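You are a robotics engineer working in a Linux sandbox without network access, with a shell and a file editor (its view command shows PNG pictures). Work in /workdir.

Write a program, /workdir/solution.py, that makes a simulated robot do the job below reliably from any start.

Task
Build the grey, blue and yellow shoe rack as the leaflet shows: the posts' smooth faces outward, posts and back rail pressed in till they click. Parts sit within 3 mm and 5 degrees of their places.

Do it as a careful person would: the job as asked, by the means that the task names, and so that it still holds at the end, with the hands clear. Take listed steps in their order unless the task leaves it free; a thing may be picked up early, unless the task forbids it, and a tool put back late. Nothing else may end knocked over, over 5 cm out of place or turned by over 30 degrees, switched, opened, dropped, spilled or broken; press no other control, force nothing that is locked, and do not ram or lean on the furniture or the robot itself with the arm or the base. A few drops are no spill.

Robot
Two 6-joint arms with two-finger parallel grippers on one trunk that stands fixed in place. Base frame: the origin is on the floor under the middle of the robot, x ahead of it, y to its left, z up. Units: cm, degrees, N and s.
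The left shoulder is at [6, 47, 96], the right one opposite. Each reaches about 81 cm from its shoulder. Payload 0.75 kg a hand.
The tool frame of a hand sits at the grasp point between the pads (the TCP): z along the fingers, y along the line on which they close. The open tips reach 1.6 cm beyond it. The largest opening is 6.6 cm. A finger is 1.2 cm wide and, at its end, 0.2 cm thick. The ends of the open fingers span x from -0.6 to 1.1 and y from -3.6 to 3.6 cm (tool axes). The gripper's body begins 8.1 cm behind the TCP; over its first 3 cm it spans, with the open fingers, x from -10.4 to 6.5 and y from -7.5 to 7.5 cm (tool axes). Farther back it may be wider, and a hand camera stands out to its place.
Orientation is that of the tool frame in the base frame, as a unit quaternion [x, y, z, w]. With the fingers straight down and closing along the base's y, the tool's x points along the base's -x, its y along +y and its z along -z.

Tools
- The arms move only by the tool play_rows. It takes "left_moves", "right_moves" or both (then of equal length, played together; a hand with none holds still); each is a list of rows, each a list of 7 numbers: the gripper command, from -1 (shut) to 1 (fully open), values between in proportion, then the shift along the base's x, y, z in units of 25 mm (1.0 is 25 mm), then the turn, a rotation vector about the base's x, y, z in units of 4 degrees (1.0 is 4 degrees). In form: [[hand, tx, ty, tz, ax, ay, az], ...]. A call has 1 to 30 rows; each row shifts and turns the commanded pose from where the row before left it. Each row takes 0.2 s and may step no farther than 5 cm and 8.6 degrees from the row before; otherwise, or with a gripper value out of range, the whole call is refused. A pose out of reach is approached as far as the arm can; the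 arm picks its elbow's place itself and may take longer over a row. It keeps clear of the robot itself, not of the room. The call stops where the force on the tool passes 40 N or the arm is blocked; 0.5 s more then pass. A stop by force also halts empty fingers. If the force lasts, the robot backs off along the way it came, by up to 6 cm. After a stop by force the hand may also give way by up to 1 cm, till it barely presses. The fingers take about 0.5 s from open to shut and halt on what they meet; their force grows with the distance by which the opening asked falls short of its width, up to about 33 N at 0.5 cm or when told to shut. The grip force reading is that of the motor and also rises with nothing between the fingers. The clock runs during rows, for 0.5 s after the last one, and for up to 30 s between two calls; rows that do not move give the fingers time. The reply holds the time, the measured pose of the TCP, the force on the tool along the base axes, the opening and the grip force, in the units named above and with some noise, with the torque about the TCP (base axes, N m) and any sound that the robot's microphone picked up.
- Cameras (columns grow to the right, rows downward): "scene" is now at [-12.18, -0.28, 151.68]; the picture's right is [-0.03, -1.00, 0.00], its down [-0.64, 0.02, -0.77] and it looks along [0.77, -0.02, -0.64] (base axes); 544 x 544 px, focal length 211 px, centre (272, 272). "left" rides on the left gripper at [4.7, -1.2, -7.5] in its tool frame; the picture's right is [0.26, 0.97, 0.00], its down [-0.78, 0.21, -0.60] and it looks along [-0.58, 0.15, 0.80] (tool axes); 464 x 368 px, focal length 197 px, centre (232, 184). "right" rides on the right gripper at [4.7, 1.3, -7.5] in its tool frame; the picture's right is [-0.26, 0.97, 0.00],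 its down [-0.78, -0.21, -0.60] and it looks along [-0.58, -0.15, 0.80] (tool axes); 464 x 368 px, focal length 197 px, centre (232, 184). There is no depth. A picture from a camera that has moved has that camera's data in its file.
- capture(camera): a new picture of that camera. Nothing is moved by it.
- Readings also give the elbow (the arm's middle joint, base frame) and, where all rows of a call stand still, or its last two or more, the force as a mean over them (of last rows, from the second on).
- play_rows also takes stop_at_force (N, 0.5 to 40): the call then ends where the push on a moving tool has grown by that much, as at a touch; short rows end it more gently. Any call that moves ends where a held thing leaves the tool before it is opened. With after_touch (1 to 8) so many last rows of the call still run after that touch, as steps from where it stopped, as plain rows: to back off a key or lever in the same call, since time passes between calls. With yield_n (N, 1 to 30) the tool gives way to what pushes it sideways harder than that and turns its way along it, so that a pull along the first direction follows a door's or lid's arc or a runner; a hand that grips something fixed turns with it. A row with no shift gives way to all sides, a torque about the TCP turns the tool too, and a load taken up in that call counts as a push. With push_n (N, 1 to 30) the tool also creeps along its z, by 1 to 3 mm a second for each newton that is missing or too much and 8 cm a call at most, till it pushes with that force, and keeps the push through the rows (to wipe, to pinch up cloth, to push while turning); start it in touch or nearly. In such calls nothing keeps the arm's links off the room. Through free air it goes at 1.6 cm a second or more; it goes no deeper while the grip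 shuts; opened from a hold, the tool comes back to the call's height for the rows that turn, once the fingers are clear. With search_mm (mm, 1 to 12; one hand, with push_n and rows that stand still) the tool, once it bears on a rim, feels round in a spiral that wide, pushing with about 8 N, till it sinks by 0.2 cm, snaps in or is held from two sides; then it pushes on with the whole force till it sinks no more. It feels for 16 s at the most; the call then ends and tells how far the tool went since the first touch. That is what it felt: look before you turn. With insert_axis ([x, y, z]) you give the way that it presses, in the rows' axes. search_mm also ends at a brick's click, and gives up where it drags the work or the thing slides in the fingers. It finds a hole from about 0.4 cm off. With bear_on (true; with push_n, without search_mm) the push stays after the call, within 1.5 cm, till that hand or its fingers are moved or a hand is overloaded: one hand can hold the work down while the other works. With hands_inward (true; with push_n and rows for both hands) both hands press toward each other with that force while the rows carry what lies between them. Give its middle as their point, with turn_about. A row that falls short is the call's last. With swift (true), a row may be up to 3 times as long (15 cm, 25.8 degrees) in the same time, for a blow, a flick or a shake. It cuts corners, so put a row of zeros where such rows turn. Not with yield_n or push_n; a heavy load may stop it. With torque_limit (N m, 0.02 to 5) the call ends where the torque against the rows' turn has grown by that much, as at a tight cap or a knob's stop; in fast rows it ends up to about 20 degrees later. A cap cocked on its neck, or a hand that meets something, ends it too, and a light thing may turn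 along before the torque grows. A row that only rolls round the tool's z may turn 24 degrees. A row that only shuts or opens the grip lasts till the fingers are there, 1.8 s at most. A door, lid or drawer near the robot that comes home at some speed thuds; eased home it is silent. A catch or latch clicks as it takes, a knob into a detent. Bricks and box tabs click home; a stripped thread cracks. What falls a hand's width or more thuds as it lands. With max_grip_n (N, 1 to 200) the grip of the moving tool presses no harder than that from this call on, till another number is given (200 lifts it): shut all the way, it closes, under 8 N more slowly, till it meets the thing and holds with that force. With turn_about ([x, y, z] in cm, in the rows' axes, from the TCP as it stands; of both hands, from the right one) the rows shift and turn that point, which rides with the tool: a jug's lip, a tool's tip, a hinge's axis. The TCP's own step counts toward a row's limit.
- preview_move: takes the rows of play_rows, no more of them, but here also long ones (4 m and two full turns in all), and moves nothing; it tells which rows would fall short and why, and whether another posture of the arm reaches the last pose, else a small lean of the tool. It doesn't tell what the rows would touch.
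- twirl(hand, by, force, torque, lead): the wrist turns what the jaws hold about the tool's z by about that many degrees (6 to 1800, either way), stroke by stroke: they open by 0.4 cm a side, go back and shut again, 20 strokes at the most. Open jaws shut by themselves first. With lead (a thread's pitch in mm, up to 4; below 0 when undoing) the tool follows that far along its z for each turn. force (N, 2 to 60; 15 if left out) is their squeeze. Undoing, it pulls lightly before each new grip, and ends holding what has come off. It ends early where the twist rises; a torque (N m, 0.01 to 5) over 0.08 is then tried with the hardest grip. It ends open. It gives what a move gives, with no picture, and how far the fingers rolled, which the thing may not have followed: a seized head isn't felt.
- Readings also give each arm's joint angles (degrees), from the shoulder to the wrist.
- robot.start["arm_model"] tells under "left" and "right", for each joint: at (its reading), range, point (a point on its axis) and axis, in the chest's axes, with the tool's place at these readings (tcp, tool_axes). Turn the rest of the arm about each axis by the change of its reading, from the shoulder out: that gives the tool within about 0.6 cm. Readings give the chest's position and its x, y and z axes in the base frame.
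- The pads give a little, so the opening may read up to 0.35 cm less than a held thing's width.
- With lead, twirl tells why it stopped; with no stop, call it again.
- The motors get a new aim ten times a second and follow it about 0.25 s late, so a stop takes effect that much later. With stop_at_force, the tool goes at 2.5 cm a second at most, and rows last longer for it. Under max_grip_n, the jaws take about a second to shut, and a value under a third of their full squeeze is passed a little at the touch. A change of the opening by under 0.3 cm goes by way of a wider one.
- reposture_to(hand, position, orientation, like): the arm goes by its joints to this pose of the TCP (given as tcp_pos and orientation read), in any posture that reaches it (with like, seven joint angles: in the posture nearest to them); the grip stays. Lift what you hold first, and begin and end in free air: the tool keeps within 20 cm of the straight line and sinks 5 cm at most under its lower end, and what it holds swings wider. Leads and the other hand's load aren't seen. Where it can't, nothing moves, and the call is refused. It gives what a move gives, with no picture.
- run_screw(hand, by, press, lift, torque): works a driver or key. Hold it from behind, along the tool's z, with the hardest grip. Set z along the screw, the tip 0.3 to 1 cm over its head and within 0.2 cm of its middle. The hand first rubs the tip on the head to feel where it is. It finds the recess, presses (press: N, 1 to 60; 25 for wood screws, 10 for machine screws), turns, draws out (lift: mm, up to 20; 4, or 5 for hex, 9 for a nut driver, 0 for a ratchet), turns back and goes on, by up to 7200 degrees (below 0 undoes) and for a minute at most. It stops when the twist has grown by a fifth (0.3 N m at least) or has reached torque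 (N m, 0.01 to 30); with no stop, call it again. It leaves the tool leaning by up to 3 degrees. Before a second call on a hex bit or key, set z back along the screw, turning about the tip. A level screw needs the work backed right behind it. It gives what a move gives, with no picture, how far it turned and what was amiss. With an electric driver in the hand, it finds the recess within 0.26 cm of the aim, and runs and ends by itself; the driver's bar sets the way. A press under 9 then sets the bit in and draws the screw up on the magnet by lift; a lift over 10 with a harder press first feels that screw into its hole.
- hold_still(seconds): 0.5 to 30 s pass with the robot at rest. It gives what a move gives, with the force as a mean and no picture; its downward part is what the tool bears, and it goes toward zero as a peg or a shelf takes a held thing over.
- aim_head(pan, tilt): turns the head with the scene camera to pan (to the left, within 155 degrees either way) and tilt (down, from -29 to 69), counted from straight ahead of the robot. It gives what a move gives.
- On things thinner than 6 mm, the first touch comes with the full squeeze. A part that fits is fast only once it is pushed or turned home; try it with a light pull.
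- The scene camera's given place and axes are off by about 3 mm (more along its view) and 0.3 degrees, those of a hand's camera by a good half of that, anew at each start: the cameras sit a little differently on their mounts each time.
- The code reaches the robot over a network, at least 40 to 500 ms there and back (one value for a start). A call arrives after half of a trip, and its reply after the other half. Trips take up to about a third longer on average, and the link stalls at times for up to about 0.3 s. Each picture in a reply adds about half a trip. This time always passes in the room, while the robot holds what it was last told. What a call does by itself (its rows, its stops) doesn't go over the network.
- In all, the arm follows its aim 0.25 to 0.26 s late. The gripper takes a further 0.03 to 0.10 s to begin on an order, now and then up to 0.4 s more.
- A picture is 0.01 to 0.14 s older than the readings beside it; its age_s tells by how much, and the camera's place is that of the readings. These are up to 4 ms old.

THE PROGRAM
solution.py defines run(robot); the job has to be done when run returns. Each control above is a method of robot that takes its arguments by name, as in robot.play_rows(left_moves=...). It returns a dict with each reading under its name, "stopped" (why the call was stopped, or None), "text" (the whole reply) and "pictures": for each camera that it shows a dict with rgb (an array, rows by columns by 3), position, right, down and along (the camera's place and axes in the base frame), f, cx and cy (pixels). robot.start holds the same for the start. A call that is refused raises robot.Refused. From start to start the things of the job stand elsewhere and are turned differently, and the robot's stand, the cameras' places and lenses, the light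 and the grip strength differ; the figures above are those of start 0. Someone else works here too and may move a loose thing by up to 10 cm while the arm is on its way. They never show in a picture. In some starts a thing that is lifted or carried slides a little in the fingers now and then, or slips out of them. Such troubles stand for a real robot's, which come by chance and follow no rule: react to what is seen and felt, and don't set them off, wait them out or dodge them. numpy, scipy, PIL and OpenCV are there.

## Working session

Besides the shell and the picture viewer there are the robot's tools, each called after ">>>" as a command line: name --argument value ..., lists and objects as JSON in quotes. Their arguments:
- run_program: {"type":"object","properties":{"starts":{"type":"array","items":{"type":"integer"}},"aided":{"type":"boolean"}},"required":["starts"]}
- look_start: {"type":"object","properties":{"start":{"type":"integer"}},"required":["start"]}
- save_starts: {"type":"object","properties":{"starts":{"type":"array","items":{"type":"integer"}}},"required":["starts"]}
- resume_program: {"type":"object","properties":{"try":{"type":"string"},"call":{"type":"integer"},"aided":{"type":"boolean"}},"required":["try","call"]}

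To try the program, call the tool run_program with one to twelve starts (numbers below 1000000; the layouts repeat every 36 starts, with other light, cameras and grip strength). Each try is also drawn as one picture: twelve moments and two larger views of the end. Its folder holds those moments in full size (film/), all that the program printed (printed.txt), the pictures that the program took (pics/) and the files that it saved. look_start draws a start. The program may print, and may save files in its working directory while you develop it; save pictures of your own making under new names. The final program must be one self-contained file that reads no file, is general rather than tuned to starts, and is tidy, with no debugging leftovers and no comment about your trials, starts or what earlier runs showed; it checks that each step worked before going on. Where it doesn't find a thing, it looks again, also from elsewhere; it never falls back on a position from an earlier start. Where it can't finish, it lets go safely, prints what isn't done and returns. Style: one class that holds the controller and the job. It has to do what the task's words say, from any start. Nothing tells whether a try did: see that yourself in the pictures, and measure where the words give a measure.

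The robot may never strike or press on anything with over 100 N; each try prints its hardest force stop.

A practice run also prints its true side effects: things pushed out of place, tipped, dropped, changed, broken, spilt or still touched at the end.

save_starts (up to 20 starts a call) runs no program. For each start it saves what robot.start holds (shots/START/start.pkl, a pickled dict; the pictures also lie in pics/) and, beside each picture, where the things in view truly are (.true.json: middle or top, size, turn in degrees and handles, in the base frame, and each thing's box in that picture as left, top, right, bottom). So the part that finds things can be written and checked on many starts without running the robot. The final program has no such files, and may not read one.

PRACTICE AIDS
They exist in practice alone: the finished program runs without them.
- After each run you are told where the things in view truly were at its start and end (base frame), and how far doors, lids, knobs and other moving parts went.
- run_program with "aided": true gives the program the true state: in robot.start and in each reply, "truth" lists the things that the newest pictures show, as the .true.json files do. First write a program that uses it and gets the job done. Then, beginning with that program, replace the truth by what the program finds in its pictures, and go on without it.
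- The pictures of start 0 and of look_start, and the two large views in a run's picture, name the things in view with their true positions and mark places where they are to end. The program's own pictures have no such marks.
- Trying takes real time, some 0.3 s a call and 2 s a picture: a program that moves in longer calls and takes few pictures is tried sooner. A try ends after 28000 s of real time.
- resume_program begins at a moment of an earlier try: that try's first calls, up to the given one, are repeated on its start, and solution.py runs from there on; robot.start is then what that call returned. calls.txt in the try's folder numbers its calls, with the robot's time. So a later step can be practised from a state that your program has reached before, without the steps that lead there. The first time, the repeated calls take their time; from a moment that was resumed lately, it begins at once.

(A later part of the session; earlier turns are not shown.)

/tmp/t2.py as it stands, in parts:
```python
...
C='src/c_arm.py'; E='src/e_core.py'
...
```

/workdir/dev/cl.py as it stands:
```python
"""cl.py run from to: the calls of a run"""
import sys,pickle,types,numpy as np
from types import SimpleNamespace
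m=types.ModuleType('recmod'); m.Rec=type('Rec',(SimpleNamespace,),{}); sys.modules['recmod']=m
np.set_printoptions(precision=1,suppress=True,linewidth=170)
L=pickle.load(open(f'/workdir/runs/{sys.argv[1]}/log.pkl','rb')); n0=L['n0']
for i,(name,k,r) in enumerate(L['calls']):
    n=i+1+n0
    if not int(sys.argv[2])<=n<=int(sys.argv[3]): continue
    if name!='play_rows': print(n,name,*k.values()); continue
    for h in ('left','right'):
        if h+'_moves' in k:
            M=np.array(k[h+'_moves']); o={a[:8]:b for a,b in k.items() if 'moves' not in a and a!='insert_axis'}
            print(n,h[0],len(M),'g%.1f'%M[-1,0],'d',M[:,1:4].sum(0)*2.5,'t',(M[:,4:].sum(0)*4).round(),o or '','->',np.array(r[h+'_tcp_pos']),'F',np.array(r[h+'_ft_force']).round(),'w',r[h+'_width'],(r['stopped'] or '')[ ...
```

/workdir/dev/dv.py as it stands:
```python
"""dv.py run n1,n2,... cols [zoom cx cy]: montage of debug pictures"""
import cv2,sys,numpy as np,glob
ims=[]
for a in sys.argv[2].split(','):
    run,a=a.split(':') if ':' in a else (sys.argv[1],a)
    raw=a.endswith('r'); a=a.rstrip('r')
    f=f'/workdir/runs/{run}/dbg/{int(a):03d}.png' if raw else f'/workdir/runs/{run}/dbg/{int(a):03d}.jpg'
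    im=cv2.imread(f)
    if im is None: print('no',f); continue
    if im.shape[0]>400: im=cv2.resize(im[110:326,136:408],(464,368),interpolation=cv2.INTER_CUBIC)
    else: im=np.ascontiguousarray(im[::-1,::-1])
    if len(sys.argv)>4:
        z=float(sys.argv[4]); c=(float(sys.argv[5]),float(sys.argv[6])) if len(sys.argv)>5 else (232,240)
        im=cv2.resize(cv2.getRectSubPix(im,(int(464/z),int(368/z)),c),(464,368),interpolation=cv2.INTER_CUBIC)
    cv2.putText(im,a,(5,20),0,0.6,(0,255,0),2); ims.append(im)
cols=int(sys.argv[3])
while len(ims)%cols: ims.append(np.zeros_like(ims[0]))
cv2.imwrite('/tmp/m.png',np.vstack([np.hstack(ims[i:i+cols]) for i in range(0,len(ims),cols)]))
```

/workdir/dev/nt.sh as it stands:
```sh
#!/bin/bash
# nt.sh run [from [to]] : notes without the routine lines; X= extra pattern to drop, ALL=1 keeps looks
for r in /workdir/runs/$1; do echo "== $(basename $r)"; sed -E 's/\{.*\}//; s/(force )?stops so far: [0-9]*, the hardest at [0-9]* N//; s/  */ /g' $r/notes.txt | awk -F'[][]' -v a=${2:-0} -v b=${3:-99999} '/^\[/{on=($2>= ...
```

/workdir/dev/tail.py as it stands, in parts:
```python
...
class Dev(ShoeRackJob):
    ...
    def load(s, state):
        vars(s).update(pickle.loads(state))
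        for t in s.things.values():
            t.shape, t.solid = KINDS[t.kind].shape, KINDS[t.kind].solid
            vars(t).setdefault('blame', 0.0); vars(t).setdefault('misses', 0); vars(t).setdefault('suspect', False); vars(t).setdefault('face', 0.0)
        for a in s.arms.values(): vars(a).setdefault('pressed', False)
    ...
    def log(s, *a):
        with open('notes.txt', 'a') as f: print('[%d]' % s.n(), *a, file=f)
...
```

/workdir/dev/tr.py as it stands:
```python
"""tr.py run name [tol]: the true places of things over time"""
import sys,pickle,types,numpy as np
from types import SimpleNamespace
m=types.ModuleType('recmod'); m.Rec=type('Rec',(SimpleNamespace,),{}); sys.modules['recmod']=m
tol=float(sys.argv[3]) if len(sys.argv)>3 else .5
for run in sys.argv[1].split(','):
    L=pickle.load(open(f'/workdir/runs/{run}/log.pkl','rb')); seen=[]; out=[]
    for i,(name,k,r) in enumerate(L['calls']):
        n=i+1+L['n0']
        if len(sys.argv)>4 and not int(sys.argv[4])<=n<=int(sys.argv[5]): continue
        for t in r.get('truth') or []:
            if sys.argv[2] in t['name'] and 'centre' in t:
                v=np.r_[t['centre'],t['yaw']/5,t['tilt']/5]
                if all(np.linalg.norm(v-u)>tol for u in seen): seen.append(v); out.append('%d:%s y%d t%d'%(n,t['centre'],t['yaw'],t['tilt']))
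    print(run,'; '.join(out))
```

```bash
cd /workdir && cp /tmp/final_049.py /tmp/keep_final_049.py; grep -E "VERDICT" runs/050_*/notes.txt | cut -c1-120; grep -n "MARK" runs/050_start1085/notes.txt | tail -22 | head -14; ALL=1 W=200 dev/nt.sh 050_start1085 520 640 | head -90
```

```text
runs/050_start1070/notes.txt:[687] VERDICT 11 [0.25 0.   2.  ] OK
runs/050_start1074/notes.txt:[484] VERDICT 11 [0.19 0.   1.  ] OK
runs/050_start1075/notes.txt:[574] VERDICT 11 [0.16 0.   3.  ] OK
runs/050_start1077/notes.txt:[592] VERDICT 11 [0.2 0.  3. ] OK
runs/050_start1080/notes.txt:[675] VERDICT 11 [0.27 0.   2.  ] OK
runs/050_start1081/notes.txt:[550] VERDICT 11 [0.18 0.   2.  ] OK
runs/050_start1082/notes.txt:[679] VERDICT 11 [0.18 0.   2.  ] OK
runs/050_start1084/notes.txt:[765] VERDICT 11 [0.24 0.   3.  ] OK
runs/050_start1085/notes.txt:[645] VERDICT 10 [9. 9. 9.] BAD {'grey corner post 1': (np.float64(0.06985491758908037), 0,
runs/050_start1086/notes.txt:[641] VERDICT 11 [0.19 0.   2.  ] OK
runs/050_start1091/notes.txt:[191] VERDICT 1 [0.13 0.   1.  ] BAD {'grey corner post 1': (np.float64(0.13055050919623876
runs/050_start1093/notes.txt:[587] VERDICT 11 [0.2 0.  1. ] OK
157:[355] MARK press blue corner post 1
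165:[374] MARK mount blue corner post 1
173:[396] MARK press blue corner post 2
180:[412] MARK mount blue side post 1
186:[427] MARK press blue side post 2
193:[441] MARK mount blue side post 1
201:[463] MARK press blue side post 1
210:[482] MARK lay yellow shelf
227:[524] MARK mount yellow rail
238:[545] MARK press yellow rail
258:[582] MARK recover
262:[586] MARK recover
265:[588] MARK mount yellow rail
271:[600] MARK press yellow rail
== 050_start1085
[521] look right yellow shelf n263 s0.82 d[0.0, 0.2, -0.2, 0.4, 1.0, 0.1]
[521] spiral [0. 0. 0.] [0.09 0.13 0.1 0.14] [-0.1 -0.13]
[524] look right blue shelf n45 s0.80 (70 0.75) (44 0.35) d[0.0, -0.0, -0.0, 0.0, 0.0, 0.0] yellow shelf n279 s0.85 d[0.1, 0.1, -0.1, 0.2, 0.0, -0.0]
[524] released [0.07 0.04 0.07 0.04] [ 0. -0.18]
[524] MARK mount yellow rail
[528] look right yellow rail n131 s0.91 d[-0.2, 0.1, 0.0, 0.1, 0.2, -0.3]
[528] take right yellow rail [-12.1 -3.2 2.2] [ 0. 1. -0.] 0.8 at [ 61. -42. 78.] [-0. 0. -1.]
[532] width 1.04
[534] look right yellow rail n93 s1.00 d[-0.2, -0.2, -1.5, -6.4, -0.0, 0.8]
[538] look left yellow rail n255 s0.20 d[0.2, 0.1, -0.8, -1.4, 1.1, -0.7]
[538] TRUTH yellow rail known right off [ 0.8 0.3 -1.5] tilt 92
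[539] look left yellow rail n305 s0.95 d[0.8, 0.2, -1.3, -4.7, 6.9, -0.7]
[539] TRUTH yellow rail known right off [-0. 0.1 -0.2] tilt 92
[539] take left yellow rail [ 0. -0.4 2.7] [-0.5 -0. -0.9] 0.8 at [ 46. -2. 117.] [ 0.2 -1. -0.2]
[545] width 0.61
[545] MARK press yellow rail
[551] look right yellow shelf n311 s0.90 (130 0.92) (54 0.67) (69 0.97) d[0.1, -0.1, -0.1, 0.1, 0.1, -0.6] yellow rail n240 s0.85 d[0.0, -0.0, 0.3, -0.6, -0.9, -0.9]
[554] look right yellow shelf n214 s0.86 (90 0.65) (59 0.78) (22 0.86) d[0.1, -0.1, -0.0, 0.1, 0.1, -0.2] yellow rail n148 s0.76 d[0.0, -0.0, 0.0, 0.1, 0.1, 0.3]
[557] landed 0 [-0.08 0.02 0. ]
[558] stroke [-0. 0.15 -0.39]
[560] upright [ 0.1 -0.08 -0.91]
[562] upright [-0.02 -0.22 -0.72]
[564] look right yellow shelf n154 s0.62 (83 0.61) (56 0.74) (26 0.99) d[0.1, -0.1, -0.1, -0.1, 0.0, 0.1] yellow rail n137 s0.40 d[-0.3, -0.2, -0.4, -4.4, 0.4, 0.2]
[565] look right yellow shelf n152 s0.62 (84 0.63) (55 0.74) (26 0.91) d[-0.0, 0.0, -0.0, -0.0, -0.0, 0.1] yellow rail n134 s0.69 d[-0.2, -0.8, -0.7, -8.8, 2.2, -2.9]
[567] look right yellow shelf n198 s0.53 (91 0.57) (56 0.78) (26 0.93) d[-0.0, -0.0, -0.0, 0.0, -0.0, 0.1] yellow rail n159 s0.26 d[-0.0, 0.0, 0.0, 0.4, 0.0, -0.0]
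[568] look right yellow shelf n197 s0.51 (91 0.59) (56 0.80) (25 0.98) d[-0.0, 0.0, -0.0, -0.0, -0.0, 0.1] yellow rail n152 s0.67 d[0.4, 0.9, 0.5, 6.3, -9.6, 4.2]
[571] landed 1 [-0.02 -0.08 -0. ]
[572] stroke [ 0.1 0.12 -0.85]
[574] upright [ 0.12 -0.15 -1.08]
[576] upright [ 0.04 -0.19 -1.07]
[578] look right yellow shelf n148 s0.62 (82 0.49) (55 0.75) d[0.0, 0.1, 0.1, 0.1, -0.1, -0.0] yellow rail n137 s0.64 d[-0.2, 0.0, -0.2, -2.7, 0.5, 1.1]
[580] look right yellow shelf n215 s0.21 (90 0.46) (58 0.73) (28 0.57) d[0.0, 0.0, -0.0, -0.1, 0.0, 0.3] yellow rail n149 s0.70 d[0.0, -0.1, 0.5, -0.4, -0.8, -0.3]
[581] look right yellow shelf n218 s0.23 (92 0.64) (59 0.80) (27 0.82) d[-0.1, -0.2, -0.0, -0.0, -0.0, 0.1] yellow rail n156 s0.71 d[0.0, -0.0, 0.0, -0.1, 0.1, -0.1]
[582] look right yellow shelf n221 s0.24 (86 0.68) (55 0.80) (22 0.95) d[-0.0, -0.0, -0.0, -0.0, -0.0, -0.0] yellow rail n155 s0.72 d[0.0, -0.0, 0.0, -0.1, 0.1, -0.0]
[582] TROUBLE the grey shelf has been moved
[582] MARK recover
[585] board 0.94 0.94 [-0.11 -0.13 0.06] [0.01 0.03 0.06]
[586] base 0.40
[586] TROUBLE the yellow shelf is not to be seen
[586] MARK recover
[587] board 0.94 0.94 [-0.12 -0.12 0.06] [0.01 0.03 0.05]
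[588] base 0.46
[588] MARK mount yellow rail
[593] bearings yellow shelf blue side post 1 grey side post 1
[593] look right yellow rail n126 s0.56 d[0.1, -0.1, 0.3, 0.6, -0.1, -0.4]
[593] take right yellow rail [-7.5 -0.4 2.7] [ 0.5 0. -0.9] 0.8 at [ 44. -9. 126.] [ 0.5 0.7 -0.6]
[600] play left 8 stops so far: 1 | stopped in row 8 (left hand): the arm was blocked; the commanded pose is now the measured one
[600] width 0.64
[600] MARK press yellow rail
[601] SHORT left 42 left hand : row 7 (row 7: joint 3 at its end (1 is at the shoulder); short by 0.5 cm and 4.0 degrees) | stops so far: 1
[602] SHORT left 30 left hand : row 4 (row 4: joint 3 at its end (1 is at the shoulder); short by 1.9 cm and 5.0 degrees) | stops so far: 1
[603] SHORT left 32 left hand : row 3 (row 3: joint 3 at its end (1 is at the shoulder); short by 1.1 cm and 2.0 degrees) | stops so far: 1
[604] SHORT left 31 left hand : row 4 (row 4: joint 3 at its end (1 is at the shoulder); short by 1.0 cm and 4.0 degrees) | stops so far: 1
[604] TROUBLE the left arm was stopped: row 4 (row 4: joint 3 at its end (1 is at the shoulder); short by 1.0 cm and 4.0 degrees)
[604] MARK recover
[605] SHORT left 25 left hand : row 4 (row 4: joint 3 at its end (1 is at the shoulder); short by 2.3 cm and 8.0 degrees) | stops so far: 1
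[606] SHORT left 23 left hand : row 3 (row 3: joint 3 at its end (1 is at the shoulder); short by 1.2 cm and 4.0 degrees) | stops so far: 1
[607] SHORT left 21 left hand : row 3 (row 3: joint 3 at its end (1 is at the shoulder); short by 1.2 cm and 4.0 degrees) | stops so far: 1
[608] SHORT left 20 left hand : row 3 (row 3: joint 3 at its end (1 is at the shoulder); short by 2.1 cm and 8.0 degrees) | stops so far: 1
[608] TROUBLE the left arm was stopped: row 3 (row 3: joint 3 at its end (1 is at the shoulder); short by 2.1 cm and 8.0 degrees)
[608] MARK recover
[609] SHORT left 19 left hand : row 3 (row 3: joint 3 at its end (1 is at the shoulder); short by 2.1 cm and 7.0 degrees) | stops so far: 1
[610] SHORT left 18 left hand : row 3 (row 3: joint 3 at its end (1 is at the shoulder); short by 2.2 cm and 7.0 degrees) | stops so far: 1
[611] SHORT left 17 left hand : row 3 (row 3: joint 3 at its end (1 is at the shoulder); short by 2.2 cm and 7.0 degrees) | stops so far: 1
[612] SHORT left 16 left hand : row 2 (row 2: joint 3, 5 at its end (1 is at the shoulder); short by 1.1 cm and 4.0 degrees) | stops so far: 1
[612] TROUBLE the left arm was stopped: row 2 (row 2: joint 3, 5 at its end (1 is at the shoulder); short by 1.1 cm and 4.0 degrees)
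[612] MARK recover
[613] SHORT left 15 left hand : row 2 (row 2: joint 3, 5 at its end (1 is at the shoulder); short by 1.1 cm and 4.0 degrees) | stops so far: 1
[614] SHORT left 15 left hand : row 1 (row 1: joint 3, 5 at its end (1 is at the shoulder); short by 0.6 cm and 2.0 degrees) | stops so far: 1
[615] SHORT left 15 left hand : row 1 (row 1: joint 3, 5 at its end (1 is at the shoulder); short by 0.6 cm and 2.0 degrees) | stops so far: 1
[616] SHORT left 15 left hand : row 1 (row 1: joint 3, 5 at its end (1 is at the shoulder); short by 0.5 cm and 2.0 degrees) | stops so far: 1
[616] TROUBLE the left arm was stopped: row 1 (row 1: joint 3, 5 at its end (1 is at the shoulder); short by 0.5 cm and 2.0 degrees)
[616] MARK recover
[617] SHORT left 15 left hand : row 1 (row 1: joint 3, 5 at its end (1 is at the shoulder); short by 0.5 cm and 2.0 degrees) | stops so far: 1
[618] SHORT left 15 left hand : row 1 (row 1: joint 3, 5 at its end (1 is at the shoulder); short by 0.5 cm and 2.0 degrees) | stops so far: 1
[619] SHORT left 15 left hand : row 1 (row 1: joint 3, 5 at its end (1 is at the shoulder); short by 0.6 cm and 2.0 degrees) | stops so far: 1
[620] SHORT left 15 left hand : row 1 (row 1: joint 3, 5 at its end (1 is at the shoulder); short by 0.5 cm and 2.0 degrees) | stops so far: 1
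[620] TROUBLE the left arm was stopped: row 1 (row 1: joint 3, 5 at its end (1 is at the shoulder); short by 0.5 cm and 2.0 degrees)
[620] MARK recover
[621] SHORT left 14 left hand : row 1 (row 1: joint 3, 5 at its end (1 is at the shoulder); short by 0.6 cm and 2.0 degrees) | stops so far: 1
[622] SHORT left 14 left hand : row 1 (row 1: joint 3, 5 at its end (1 is at the shoulder); short by 0.6 cm and 2.0 degrees) | stops so far: 1
[623] SHORT left 14 left hand : row 1 (row 1: joint 3, 5 at its end (1 is at the shoulder); short by 0.6 cm and 2.0 degrees) | stops so far: 1
[624] SHORT left 14 left hand : row 1 (row 1: joint 3, 5 at its end (1 is at the shoulder); short by 0.6 cm and 2.0 degrees) | stops so far: 1
[624] TROUBLE the left arm was stopped: row 1 (row 1: joint 3, 5 at its end (1 is at the shoulder); short by 0.6 cm and 2.0 degrees)
[624] MARK recover
[625] SHORT left 14 left hand : row 1 (row 1: joint 3, 5 at its end (1 is at the shoulder); short by 0.6 cm and 2.0 degrees) | stops so far: 1
[626] SHORT left 14 left hand : row 1 (row 1: joint 3, 5 at its end (1 is at the shoulder); short by 0.6 cm and 2.0 degrees) | stops so far: 1
[627] SHORT left 14 left hand : row 1 (row 1: joint 3, 5 at its end (1 is at the shoulder); short by 0.6 cm and 2.0 degrees) | stops so far: 1
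[628] SHORT left 14 left hand : row 1 (row 1: joint 3, 5 at its end (1 is at the shoulder); short by 0.6 cm and 2.0 degrees) | stops so far: 1
```

```bash
cd /workdir && ALL=1 W=200 dev/nt.sh 050_start1091 120 183 | head -70
```

```text
== 050_start1091
[120] look left grey shelf n166 s0.96 d[0.1, -0.3, -0.0, -0.3, -0.3, -0.2]
[126] look left grey shelf n184 s1.00 d[-0.2, 0.3, -0.0, -0.0, -0.1, 0.3]
[126] dragged [ 0.84 -2.48 -0.02] [-0.01 -0.01 0.28]
[126] MARK mount grey corner post 1
[130] look right grey corner post 1 n304 s0.87 d[0.1, 0.0, -0.0, 0.1, 0.3, -0.1]
[130] take right grey corner post 1 [-0.8 0. 3.2] [-0.7 -0. -0.7] 3.6 at [ 52. -54. 75.] [ 0.1 -0.7 -0.7]
[135] width 3.83
[137] look right grey corner post 1 n209 s0.95 d[-0.1, 0.1, -0.2, -0.7, 0.1, 0.3]
[137] MARK press grey corner post 1
[142] look left grey shelf n135 s0.93 d[0.1, -0.1, 0.0, -0.0, -0.1, 0.1] grey corner post 1 n218 s0.90 d[0.0, 0.0, 0.1, -1.1, 1.1, -0.1]
[146] look left grey shelf n120 s0.98 d[0.0, -0.0, 0.0, 0.0, 0.0, 0.0] grey corner post 1 n165 s0.96 d[-0.2, -0.1, -0.0, 0.6, -1.2, -0.6]
[148] landed 0 [-0.1 -0.02 0. ]
[149] stroke [-0.19 0.05 -1.4 ]
[150] play right 20 heard: snap
[153] look left grey shelf n99 s0.55 (187 0.77) d[1.3, -0.8, 0.0, -0.0, 0.0, 1.5]
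[153] TRUTH grey corner post 1 known None off [-0.3 1.3 0. ] tilt 0
[153] MARK mount grey corner post 1
[159] look right grey corner post 2 n204 s0.83 d[0.1, 0.1, -0.1, -0.4, 0.4, -1.2]
[159] take right grey corner post 2 [-1.7 0. 6.5] [ 0.9 0. -0.3] 3.6 at [ 44. -26. 83.] [ 0.3 -0.8 -0.5]
[163] width 3.7
[165] look right grey corner post 2 n197 s0.65 d[0.0, -0.3, -0.3, 1.8, 1.1, -4.3]
[166] play right 26 heard: thud, thud | stopped in row 14 (right hand): the held thing left the tool; the commanded pose is now the measured one
[166] TROUBLE the grey corner post 2 has slipped out of the fingers
[166] MARK recover
[168] board 0.90 0.89 [0.02 0.07 0.03] [ 0.02 0.01 -0.05]
[169] nothing grey corner post 2
[172] lines 0.53 0.50 0.47
[176] lines 0.52 0.43 0.36
[176] vanished grey corner post 2 [ 24.54 -12.28 79.07]
[176] lines 0.52 0.43 0.36
[180] lines 0.58 0.58 0.51
[180] found grey corner post 2 [ 2.64 -35.21 1.61] 0.80/0.90/0.6 0.80/0.81/0.7 0.72/0.63/0.8
[180] MARK mount grey corner post 1
[182] look right yellow shelf n182 s0.88 d[-0.1, 0.1, -0.1, -0.0, -0.2, 0.2]
[182] TROUBLE the grey corner post 2 lies where no hand can move it
[182] MARK recover
```

```bash
cd /workdir && python3 dev/cl.py 050_start1085 555 601; python3 dev/tr.py 050_start1085 "yellow back rail" 0.05 550 600; python3 dev/tr.py 050_start1085 "yellow rack shelf" 0.05 550 600; python3 dev/dv.py 050_start1085 554,564,565,567,568,578,580,585 4
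```

```text
555 l 3 g-1.0 d [-0.5 -0.3 -0.7] t [ 0.  0. -1.]  -> [ 31.9   1.8 111.5] F [ 6. -7.  5.] w 0.61  
556 l 3 g-1.0 d [-0.2 -0.1 -0.3] t [ 0.  0. -0.]  -> [ 31.9   1.7 110.8] F [  8. -10.   5.] w 0.61  
557 l 3 g-1.0 d [ 0.3  0.3 -0.2] t [-0. -0.  0.]  -> [ 31.8   1.7 110.8] F [ 8. -9.  4.] w 0.61  
558 l 8 g-1.0 d [ 0.4  0.5 -0. ] t [0. 0. 0.] {'push_n': 3} -> [ 31.8   2.1 110.5] F [  6. -10.   6.] w 0.61  
559 l 17 g-1.0 d [-0.8 -0.5 -1. ] t [  3. -10.   1.] {'push_n': 3} -> [ 31.5   2.  109.4] F [ 2. -0.  4.] w 0.61  
560 l 3 g-1.0 d [-0.  0.  0.] t [ 0.  0. -0.] {'push_n': 6} -> [ 31.5   2.  109.3] F [ 5. -5. 10.] w 0.61  
561 l 9 g-1.0 d [ 0.1 -0.4 -1. ] t [ 2.  1. -1.] {'push_n': 4} -> [ 31.6   1.9 109.3] F [-3.  8.  7.] w 0.61  
562 l 3 g-1.0 d [-0. -0.  0.] t [ 0.  0. -0.] {'push_n': 8} -> [ 31.6   1.8 109.3] F [ 1.  1. 16.] w 0.61  
563 l 6 g-1.0 d [ 0.1 -0.2  2.1] t [-1. -0.  0.]  -> [ 31.6   1.7 109.3] F [-4.  8. -3.] w 0.61  
564 capture right
565 capture right
566 l 5 g-1.0 d [0.9 0.7 3.2] t [5. 7. 4.]  -> [ 32.1   2.1 112.2] F [-8. 10. -8.] w 0.61  
567 capture right
568 capture right
569 l 7 g-1.0 d [-0.2 -0.4 -0.9] t [-7. 10. -4.]  -> [ 32.    1.7 111.7] F [ 1. -3.  3.] w 0.61  
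570 l 3 g-1.0 d [-0.5 -0.3  0.3] t [ 0. -1. -1.]  -> [ 32.    1.7 111.5] F [-2.  2. -1.] w 0.61  
571 l 5 g-1.0 d [-0.3  0.2  0.3] t [-1. -0.  0.]  -> [ 32.    1.6 111.2] F [ 10. -11.   6.] w 0.61  
572 l 7 g-1.0 d [ 0.7  0.7 -0. ] t [0. 0. 0.] {'push_n': 3} -> [ 32.1   2.  110.4] F [  9. -11.   5.] w 0.61  
573 l 18 g-1.0 d [-1.  -0.5 -1. ] t [  3. -10.  -0.] {'push_n': 3} -> [ 31.5   1.9 109.5] F [ 7. -7.  9.] w 0.61  
574 l 3 g-1.0 d [ 0.  0. -0.] t [-0.  0.  0.] {'push_n': 6} -> [ 31.5   1.9 109.5] F [ 6. -7.  7.] w 0.61  
575 l 8 g-1.0 d [ 0.1 -0.5 -1. ] t [2. 1. 0.] {'push_n': 4} -> [ 31.5   1.8 109.3] F [-0.  5. 10.] w 0.62  
576 l 3 g-1.0 d [-0.  0. -0.] t [ 0. -0. -0.] {'push_n': 8} -> [ 31.5   1.8 109.3] F [ 1.  1. 14.] w 0.62  
577 l 6 g-1.0 d [ 0.1 -0.2  2.4] t [-1. -0.  0.]  -> [ 31.6   1.6 109.6] F [-5.  8. -5.] w 0.61  
578 capture right
579 l 6 g-1.0 d [0.8 0.2 2.8] t [-2. 10. -0.]  -> [ 32.3   1.6 112.5] F [-9. 11. -8.] w 0.62  
580 capture right
581 capture right
582 capture right
583 l 6 g-1.0 d [ 0.  -0.1  3. ] t [-0.  0.  0.]  -> [ 32.6   1.4 115.2] F [-4.  4. -5.] w 0.61  
584 r 27 g1.0 d [ -1.4 -32.4  -0.8] t [  43.   84. -131.]  -> [ 25.7 -40.  116.5] F [3. 3. 2.] w 6.58  
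585 capture scene
586 capture scene
587 capture scene
588 capture scene
589 l 30 g-1.0 d [10.7 12.4  5.4] t [  42. -124. -153.]  -> [ 43.5  13.1 121.8] F [ 4. -5.  9.] w 0.61  
590 l 27 g-1.0 d [ -5.1 -11.7  -2.4] t [139. -74. -58.]  -> [ 39.9  -4.1 122.1] F [  2. -10.   8.] w 0.61  
591 r 2 g-0.1 d [0. 0. 0.] t [0. 0. 0.]  -> [ 25.7 -40.1 116.4] F [4. 2. 3.] w 2.98  
592 r 18 g-0.1 d [16.4 28.7 11.7] t [ 49. -28. -15.]  -> [ 42.7 -11.1 126.8] F [8. 6. 7.] w 2.98  
593 capture right
594 r 3 g-0.1 d [ 0.  -0.6  0.9] t [ 2. -1. -0.]  -> [ 42.3 -11.5 127.8] F [7. 7. 7.] w 2.98  
595 r 5 g-0.1 d [ 2.2  3.4 -3. ] t [-0.  0.  0.] {'stop_at_': 15} -> [ 44.4  -8.7 125.2] F [-7. -7. -7.] w 2.98  
596 r 3 g-0.1 d [-0.2 -0.8  1.5] t [ 1. -1. -0.]  -> [ 44.3  -8.7 125.7] F [ 1.  2. -2.] w 2.98  
597 r 3 g-0.1 d [ 0.5  0.4 -1.5] t [-1.  2. -0.]  -> [ 44.4  -8.8 125.2] F [-4. -4. -4.] w 2.98  
598 r 2 g-1.0 d [0. 0. 0.] t [0. 0. 0.]  -> [ 44.4  -8.8 125.1] F [-8. -6. -1.] w 0.73  
599 l 2 g-0.2 d [0. 0. 0.] t [0. 0. 0.]  -> [ 40.   -4.  122.2] F [ 1. -4.  3.] w 2.84  
600 l 8 g-0.2 d [-7.8  0.4  1.7] t [-1.  0.  0.]  -> [ 38.9  -4.8 121.5] F [ 1. -4.  2.] w 2.84 stopped in row 8 (left hand): the arm was blocked; the comma 
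601 l 30 g-0.2 d [ 0.2 27.   0.6] t [-135.  102.   40.]  -> [ 34.5  -8.  125. ] F [ 1. -4.  2.] w 2.84  
050_start1085 550:[33.1, 1.9, 112.3] y91 t9; 552:[33.3, 1.8, 111.0] y93 t11; 553:[33.4, 1.9, 111.0] y93 t11; 555:[33.3, 1.8, 110.6] y92 t11; 556:[33.2, 1.8, 109.9] y92 t11; 557:[33.1, 1.8, 109.9] y92 t11; 558:[33.2, 2.2, 109.6] y91 t11; 559:[33.1, 2.1, 108.6] y92 t3; 560:[33.1, 2.1, 108.5] y92 t4; 561:[33.1, 1.9, 108.5] y92 t4; 563:[33.2, 1.8, 108.5] y92 t4; 566:[33.5, 2.4, 111.2] y94 t8; 568:[33.5, 2.3, 111.2] y94 t8; 569:[33.2, 1.7, 110.7] y91 t18; 570:[33.2, 1.7, 110.5] y90 t18; 571:[33.2, 1.7, 110.2] y90 t18; 572:[33.3, 2.1, 109.5] y90 t18; 573:[32.9, 2.0, 108.6] y90 t7; 575:[32.9, 1.9, 108.5] y90 t6; 576:[32.9, 1.8, 108.5] y90 t6; 577:[33.0, 1.8, 108.7] y91 t8; 579:[33.5, 1.8, 111.4] y91 t17; 580:[33.5, 1.8, 111.5] y91 t17; 583:[33.7, 1.6, 114.1] y90 t17; 584:[33.7, 1.7, 114.3] y90 t17; 586:[33.8, 1.7, 114.3] y90 t17; 589:[42.9, 13.2, 120.0] y-106 t38; 590:[41.8, -2.5, 122.3] y126 t62; 594:[41.8, -2.5, 122.3] y125 t62; 598:[41.8, -2.5, 122.4] y126 t64; 599:[41.7, -2.5, 122.4] y126 t68; 600:[41.7, -2.6, 122.4] y126 t68
050_start1085 550:[44.1, 2.2, 105.3] y91 t0; 561:[44.1, 2.1, 105.3] y92 t0; 566:[44.0, 2.1, 105.3] y92 t0; 576:[44.1, 2.0, 105.3] y92 t0; 577:[44.1, 2.0, 105.4] y92 t1; 579:[44.1, 2.0, 106.5] y92 t7; 583:[44.1, 1.9, 107.6] y92 t14; 584:[44.1, 2.0, 107.7] y92 t14; 589:[50.8, 5.0, 99.3] y55 t35
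no /workdir/runs/050_start1085/dbg/585.jpg[ WARN:0@0.036] global loadsave.cpp:275 findDecoder imread_('/workdir/runs/050_start1085/dbg/585.jpg'): can't open/read file: check file path/integrity
```

View /tmp/m.png

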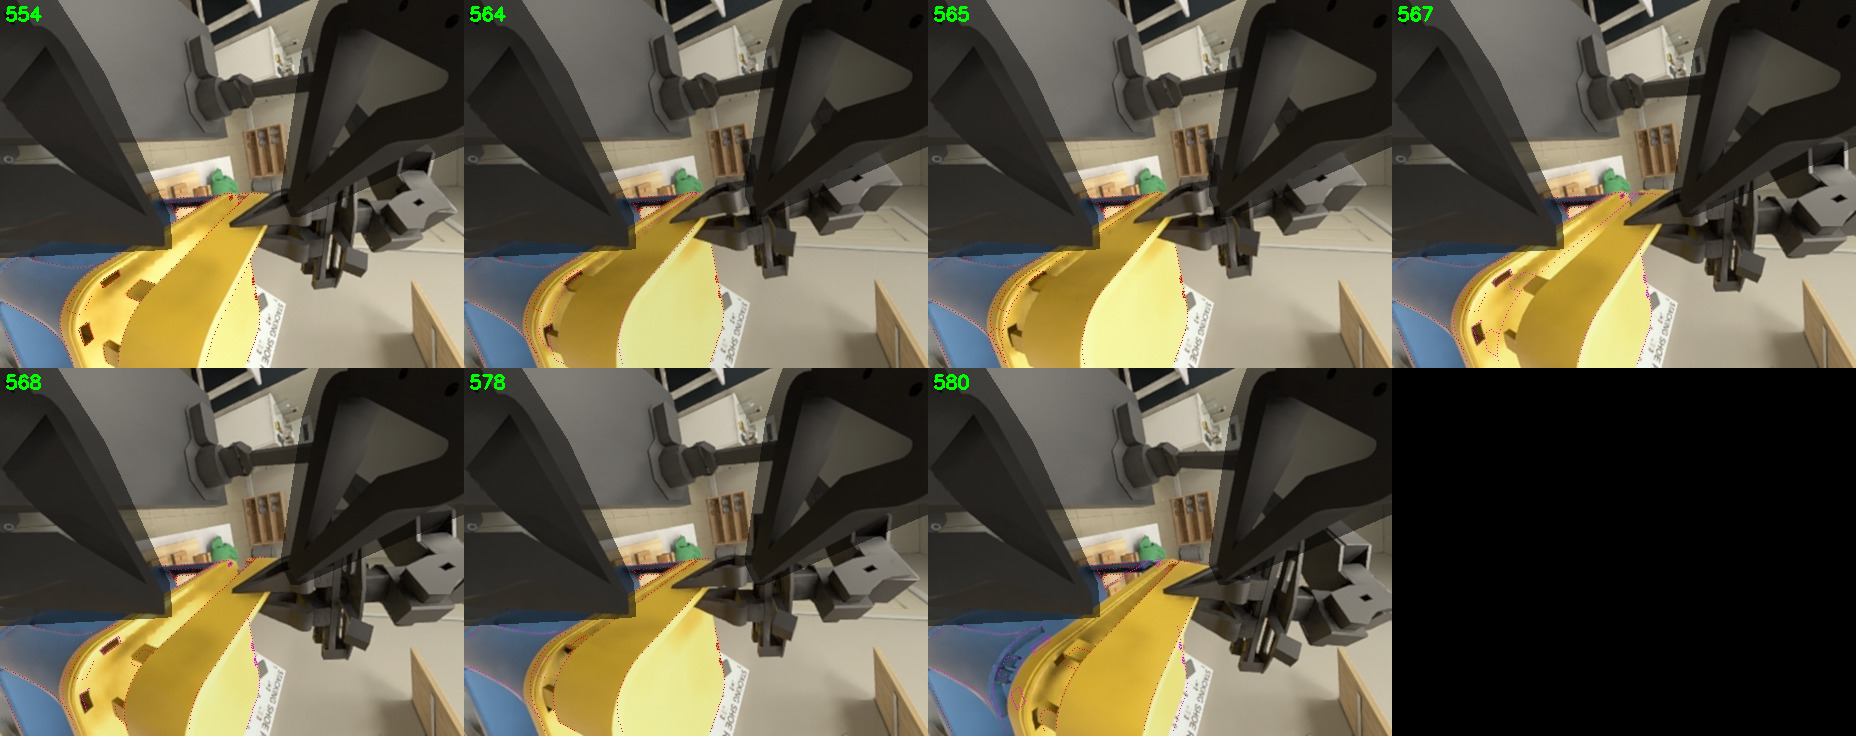

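```bash
cd /workdir && cat > /tmp/st.py <<'E'
import glob,re,collections,pickle,sys,types,numpy as np
from types import SimpleNamespace
m=types.ModuleType('recmod'); m.Rec=type('Rec',(SimpleNamespace,),{}); sys.modules['recmod']=m
cnt=collections.Counter(); rows=[]
for run in sorted(glob.glob('/workdir/runs/03[78]_*')+glob.glob('/workdir/runs/04[46]_*')+glob.glob('/workdir/runs/050_*')):
    cur=None; seq=''
    L=pickle.load(open(run+'/log.pkl','rb')); C=L['calls']
    for l in open(run+'/notes.txt'):
        mm=re.match(r'\[(\d+)\]\s+(.*)',l)
        if not mm: continue
        n,t=int(mm[1]),mm[2]
        if t.startswith('MARK press'): cur=t[11:]; seq=''; n0=n; det=[]
        elif cur and t.startswith('landed'): seq+='L'
        elif cur and t.startswith('upright'): seq+='u'; det.append((n,t[8:]))
        elif cur and ('snap' in t or t.startswith('TROUBLE')):
            k=C[n-1][1]; seq+=('*%s'%k.get('push_n') if 'snap' in t else '!')
            kind=re.sub(r'^\w+ | \d$','',cur); cnt[kind,seq]+=1
            if seq.count('u')>=1 and (kind=='rail' or seq.count('L')>1): rows.append((run[-13:],cur,seq,det))
            cur=None
for k,v in sorted(cnt.items()): print(k,v)
for r in rows: print(r[:3],' '.join('%d%s'%d for d in r[3]))
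E
python3 /tmp/st.py
```

```text
('corner post', '!') 4
('corner post', 'L!') 1
('corner post', 'L*3') 179
('corner post', 'L*6') 10
('corner post', 'LL*3') 6
('corner post', 'LL*6') 1
('corner post', 'LLLL*3') 1
('corner post', 'LLu*4') 1
('corner post', 'LLuL*3') 1
('corner post', 'LLuLu*4') 1
('corner post', 'Lu*4') 15
('corner post', 'Lu*8') 1
('corner post', 'LuL*3') 6
('corner post', 'LuL*6') 1
('corner post', 'LuLLL*3') 1
('corner post', 'LuLu*4') 2
('corner post', 'LuLuLuL*3') 1
('rail', '!') 2
('rail', 'L*3') 37
('rail', 'L*6') 2
('rail', 'Lu*8') 1
('rail', 'LuL*3') 4
('rail', 'LuLu*4') 1
('rail', 'LuLuLuLu*8') 1
('rail', 'Luu!') 2
('rail', 'LuuL*3') 5
('rail', 'LuuLuu!') 1
('rail', 'LuuLuuL*3') 1
('rail', 'LuuLuuLuuL*3') 1
('side post', '!') 4
('side post', 'L*3') 190
('side post', 'L*6') 11
('side post', 'LL*3') 3
('side post', 'LL*6') 1
('side post', 'LLL*3') 1
('side post', 'LLuL*3') 1
('side post', 'LLuLuL*3') 1
('side post', 'LLuuLuuLuuLuuLuu!') 1
('side post', 'Lu*4') 1
('side post', 'Lu*8') 1
('side post', 'LuL*3') 9
('side post', 'LuLLLL*3') 1
('side post', 'LuLu*4') 1
('side post', 'LuLuLuLuLuLu!') 1
('side post', 'Luu!') 1
('side post', 'LuuL*3') 2
('side post', 'LuuL*6') 1
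('s/037_start10', 'grey corner post 1', 'LLu*4') 198[-0.69 -0.18 -1.49]
('s/037_start13', 'grey side post 1', 'LuL*3') 186[-0.45 -0.51  0.11]
('s/037_start13', 'yellow rail', 'LuuLuuLuuL*3') 513[ 0.13 -0.28 -0.96] 515[-0.02 -0.29 -0.8 ] 523[ 0.05 -0.17 -0.99] 525[-0.14 -0.26 -0.89] 534[ 0.22 -0.17 -0.96] 536[-0.04 -0.37 -0.8 ]
('s/037_start16', 'yellow rail', 'LuL*3') 609[ 0.4  -0.1   0.14]
('s/037_start22', 'grey corner post 1', 'LuLu*4') 98[-1.42 -0.32 -0.08] 110[-1.49 -0.07 -1.49]
('s/037_start23', 'yellow rail', 'LuLu*4') 511[ 0.37 -0.28 -0.4 ] 520[ 0.33 -0.13 -0.5 ]
('ns/037_start7', 'yellow rail', 'LuuL*3') 583[-0.26 -0.15 -0.73] 585[-0.1  -0.21 -0.65]
('ns/037_start8', 'grey corner post 2', 'LuL*3') 277[-1.09  0.05 -0.  ]
('ns/037_start8', 'yellow rail', 'LuuLuuL*3') 666[ 0.06 -0.25 -1.76] 668[ 0.04 -0.17 -1.66] 678[ 0.17 -0.15 -1.61] 680[ 0.03 -0.19 -1.56]
('ns/037_start9', 'grey corner post 2', 'LuL*3') 274[-1.07  0.1  -0.12]
('s/038_start27', 'blue side post 2', 'LuLLLL*3') 369[-0.33 -0.75 -0.07]
('s/038_start27', 'blue side post 1', 'LuL*3') 476[-0.62  0.12 -0.13]
('s/038_start28', 'grey corner post 2', 'LuL*3') 138[-0.91  0.42  0.04]
('s/038_start34', 'blue corner post 1', 'LuLu*4') 373[-0.79 -0.15 -0.07] 383[-0.86 -0.12 -1.35]
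('s/038_start50', 'blue side post 1', 'LuL*3') 399[-0.84 -0.29 -0.04]
('s/038_start59', 'blue side post 1', 'LuLu*4') 404[-0.52  0.28  0.  ] 417[-0.5   0.61 -1.36]
('044_start1014', 'grey side post 1', 'LuL*3') 304[-0.57 -0.06  0.01]
('044_start1026', 'yellow rail', 'LuuL*3') 498[-0.17 -0.22 -0.51] 500[-0.14 -0.19 -0.39]
('044_start1031', 'grey side post 2', 'LuL*3') 158[-0.82 -0.67  0.08]
('044_start1031', 'blue side post 1', 'LuL*3') 405[-0.92  0.78  0.  ]
('044_start1032', 'yellow rail', 'LuL*3') 487[ 0.15 -0.06 -0.49]
('044_start1039', 'yellow rail', 'LuLuLuLu*8') 541[ 0.27 -0.14 -0.47] 550[ 0.37 -0.18 -0.42] 560[ 0.41 -0.34  0.16] 572[ 0.34 -0.17 -0.54]
('044_start1041', 'grey side post 1', 'LuuL*3') 249[ 0.69  0.63 -1.66] 251[ 0.28  0.27 -1.7 ]
('044_start1041', 'yellow rail', 'LuL*3') 531[ 0.24  0.04 -0.33]
('044_start1042', 'blue side post 2', 'LuL*3') 574[-0.49  0.5  -0.03]
('046_start1035', 'yellow rail', 'LuuL*3') 542[-0.09 -0.21 -0.7 ] 544[-0.01 -0.29 -0.72]
('046_start1037', 'grey side post 2', 'LuL*3') 326[-0.72  0.68 -0.08]
('046_start1042', 'blue corner post 2', 'LuL*3') 380[-1.12  0.05 -0.21]
('046_start1042', 'blue side post 2', 'LuLuLuLuLuLu!') 464[-0.61 -0.55 -0.18] 476[-0.56 -0.74 -0.23] 491[-0.57 -0.78 -0.16] 506[-0.5  -0.62 -0.02] 518[-0.23 -0.25 -0.06] 531[-0.78 -0.91 -0.13]
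('046_start1043', 'grey side post 2', 'LLuL*3') 213[-0.71  0.6  -0.01]
('046_start1043', 'grey side post 1', 'LuL*3') 306[-0.46 -0.53 -0.06]
('046_start1051', 'grey corner post 2', 'LLuLu*4') 131[-1.27  0.07  0.05] 143[-1.36  0.1  -1.35]
('046_start1051', 'grey corner post 1', 'LuL*3') 229[-1.02  0.1  -0.05]
('046_start1051', 'grey side post 1', 'LLuuLuuLuuLuuLuu!') 274[-0.08 -0.17 -0.73] 276[-0.31 -0.27 -0.72] 286[ 0.38 -0.01 -0.59] 288[ 0.16 -0.15 -0.59] 300[-0.39 -0.21 -1.07] 302[-0.21 -0.22 -1.11] 312[-0.55 -0.17 -1.2 ] 314[-0.44 -0.13 -1.18] 324[-0.19 -0.18 -1.14] 326[-0.08 -0.2  -1.17]
('046_start1053', 'grey corner post 1', 'LuLLL*3') 141[-1.08  0.03  0.02]
('046_start1060', 'grey corner post 1', 'LLuL*3') 197[-1.22  0.21 -0.11]
('046_start1060', 'blue corner post 1', 'LuL*6') 399[-1.03  0.1  -0.04]
('046_start1060', 'yellow rail', 'Luu!') 673[ 0.18 -0.15 -1.37] 675[-0.1  -0.18 -1.24]
('046_start1060', 'yellow rail', 'LuuL*3') 702[ 0.07 -0.13 -1.15] 704[-0.05 -0.15 -1.04]
('050_start1074', 'blue side post 2', 'LuuL*6') 331[-0.32  0.65 -0.64] 333[ 0.06  0.23 -0.67]
('050_start1080', 'grey side post 1', 'LuuL*3') 306[-0.46  0.49 -1.48] 308[-0.09 -0.1  -1.72]
('050_start1080', 'yellow rail', 'Lu*8') 656[ 0.23 -0.01 -0.52]
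('050_start1081', 'yellow rail', 'LuuL*3') 523[ 0.12 -0.24 -1.2 ] 525[ 0.02 -0.3  -1.04]
('050_start1082', 'grey side post 1', 'LLuLuL*3') 269[-1.3   0.78 -0.01] 283[-0.99  0.72 -0.04]
('050_start1084', 'grey corner post 2', 'LuLuLuL*3') 221[-1.   -0.11  0.04] 233[-1.18 -0.19 -0.08] 245[-1.18  0.09 -0.2 ]
('050_start1085', 'yellow rail', 'LuuLuu!') 560[ 0.1  -0.08 -0.91] 562[-0.02 -0.22 -0.72] 574[ 0.12 -0.15 -1.08] 576[ 0.04 -0.19 -1.07]
('050_start1086', 'grey corner post 1', 'LuL*3') 164[-1.12  0.01 -0.06]
('050_start1093', 'yellow rail', 'Luu!') 529[ 0.09 -0.09 -1.07] 531[ 0.04 -0.13 -0.95]
('050_start1093', 'yellow rail', 'LuL*3') 561[ 0.32 -0.16 -0.38]
```

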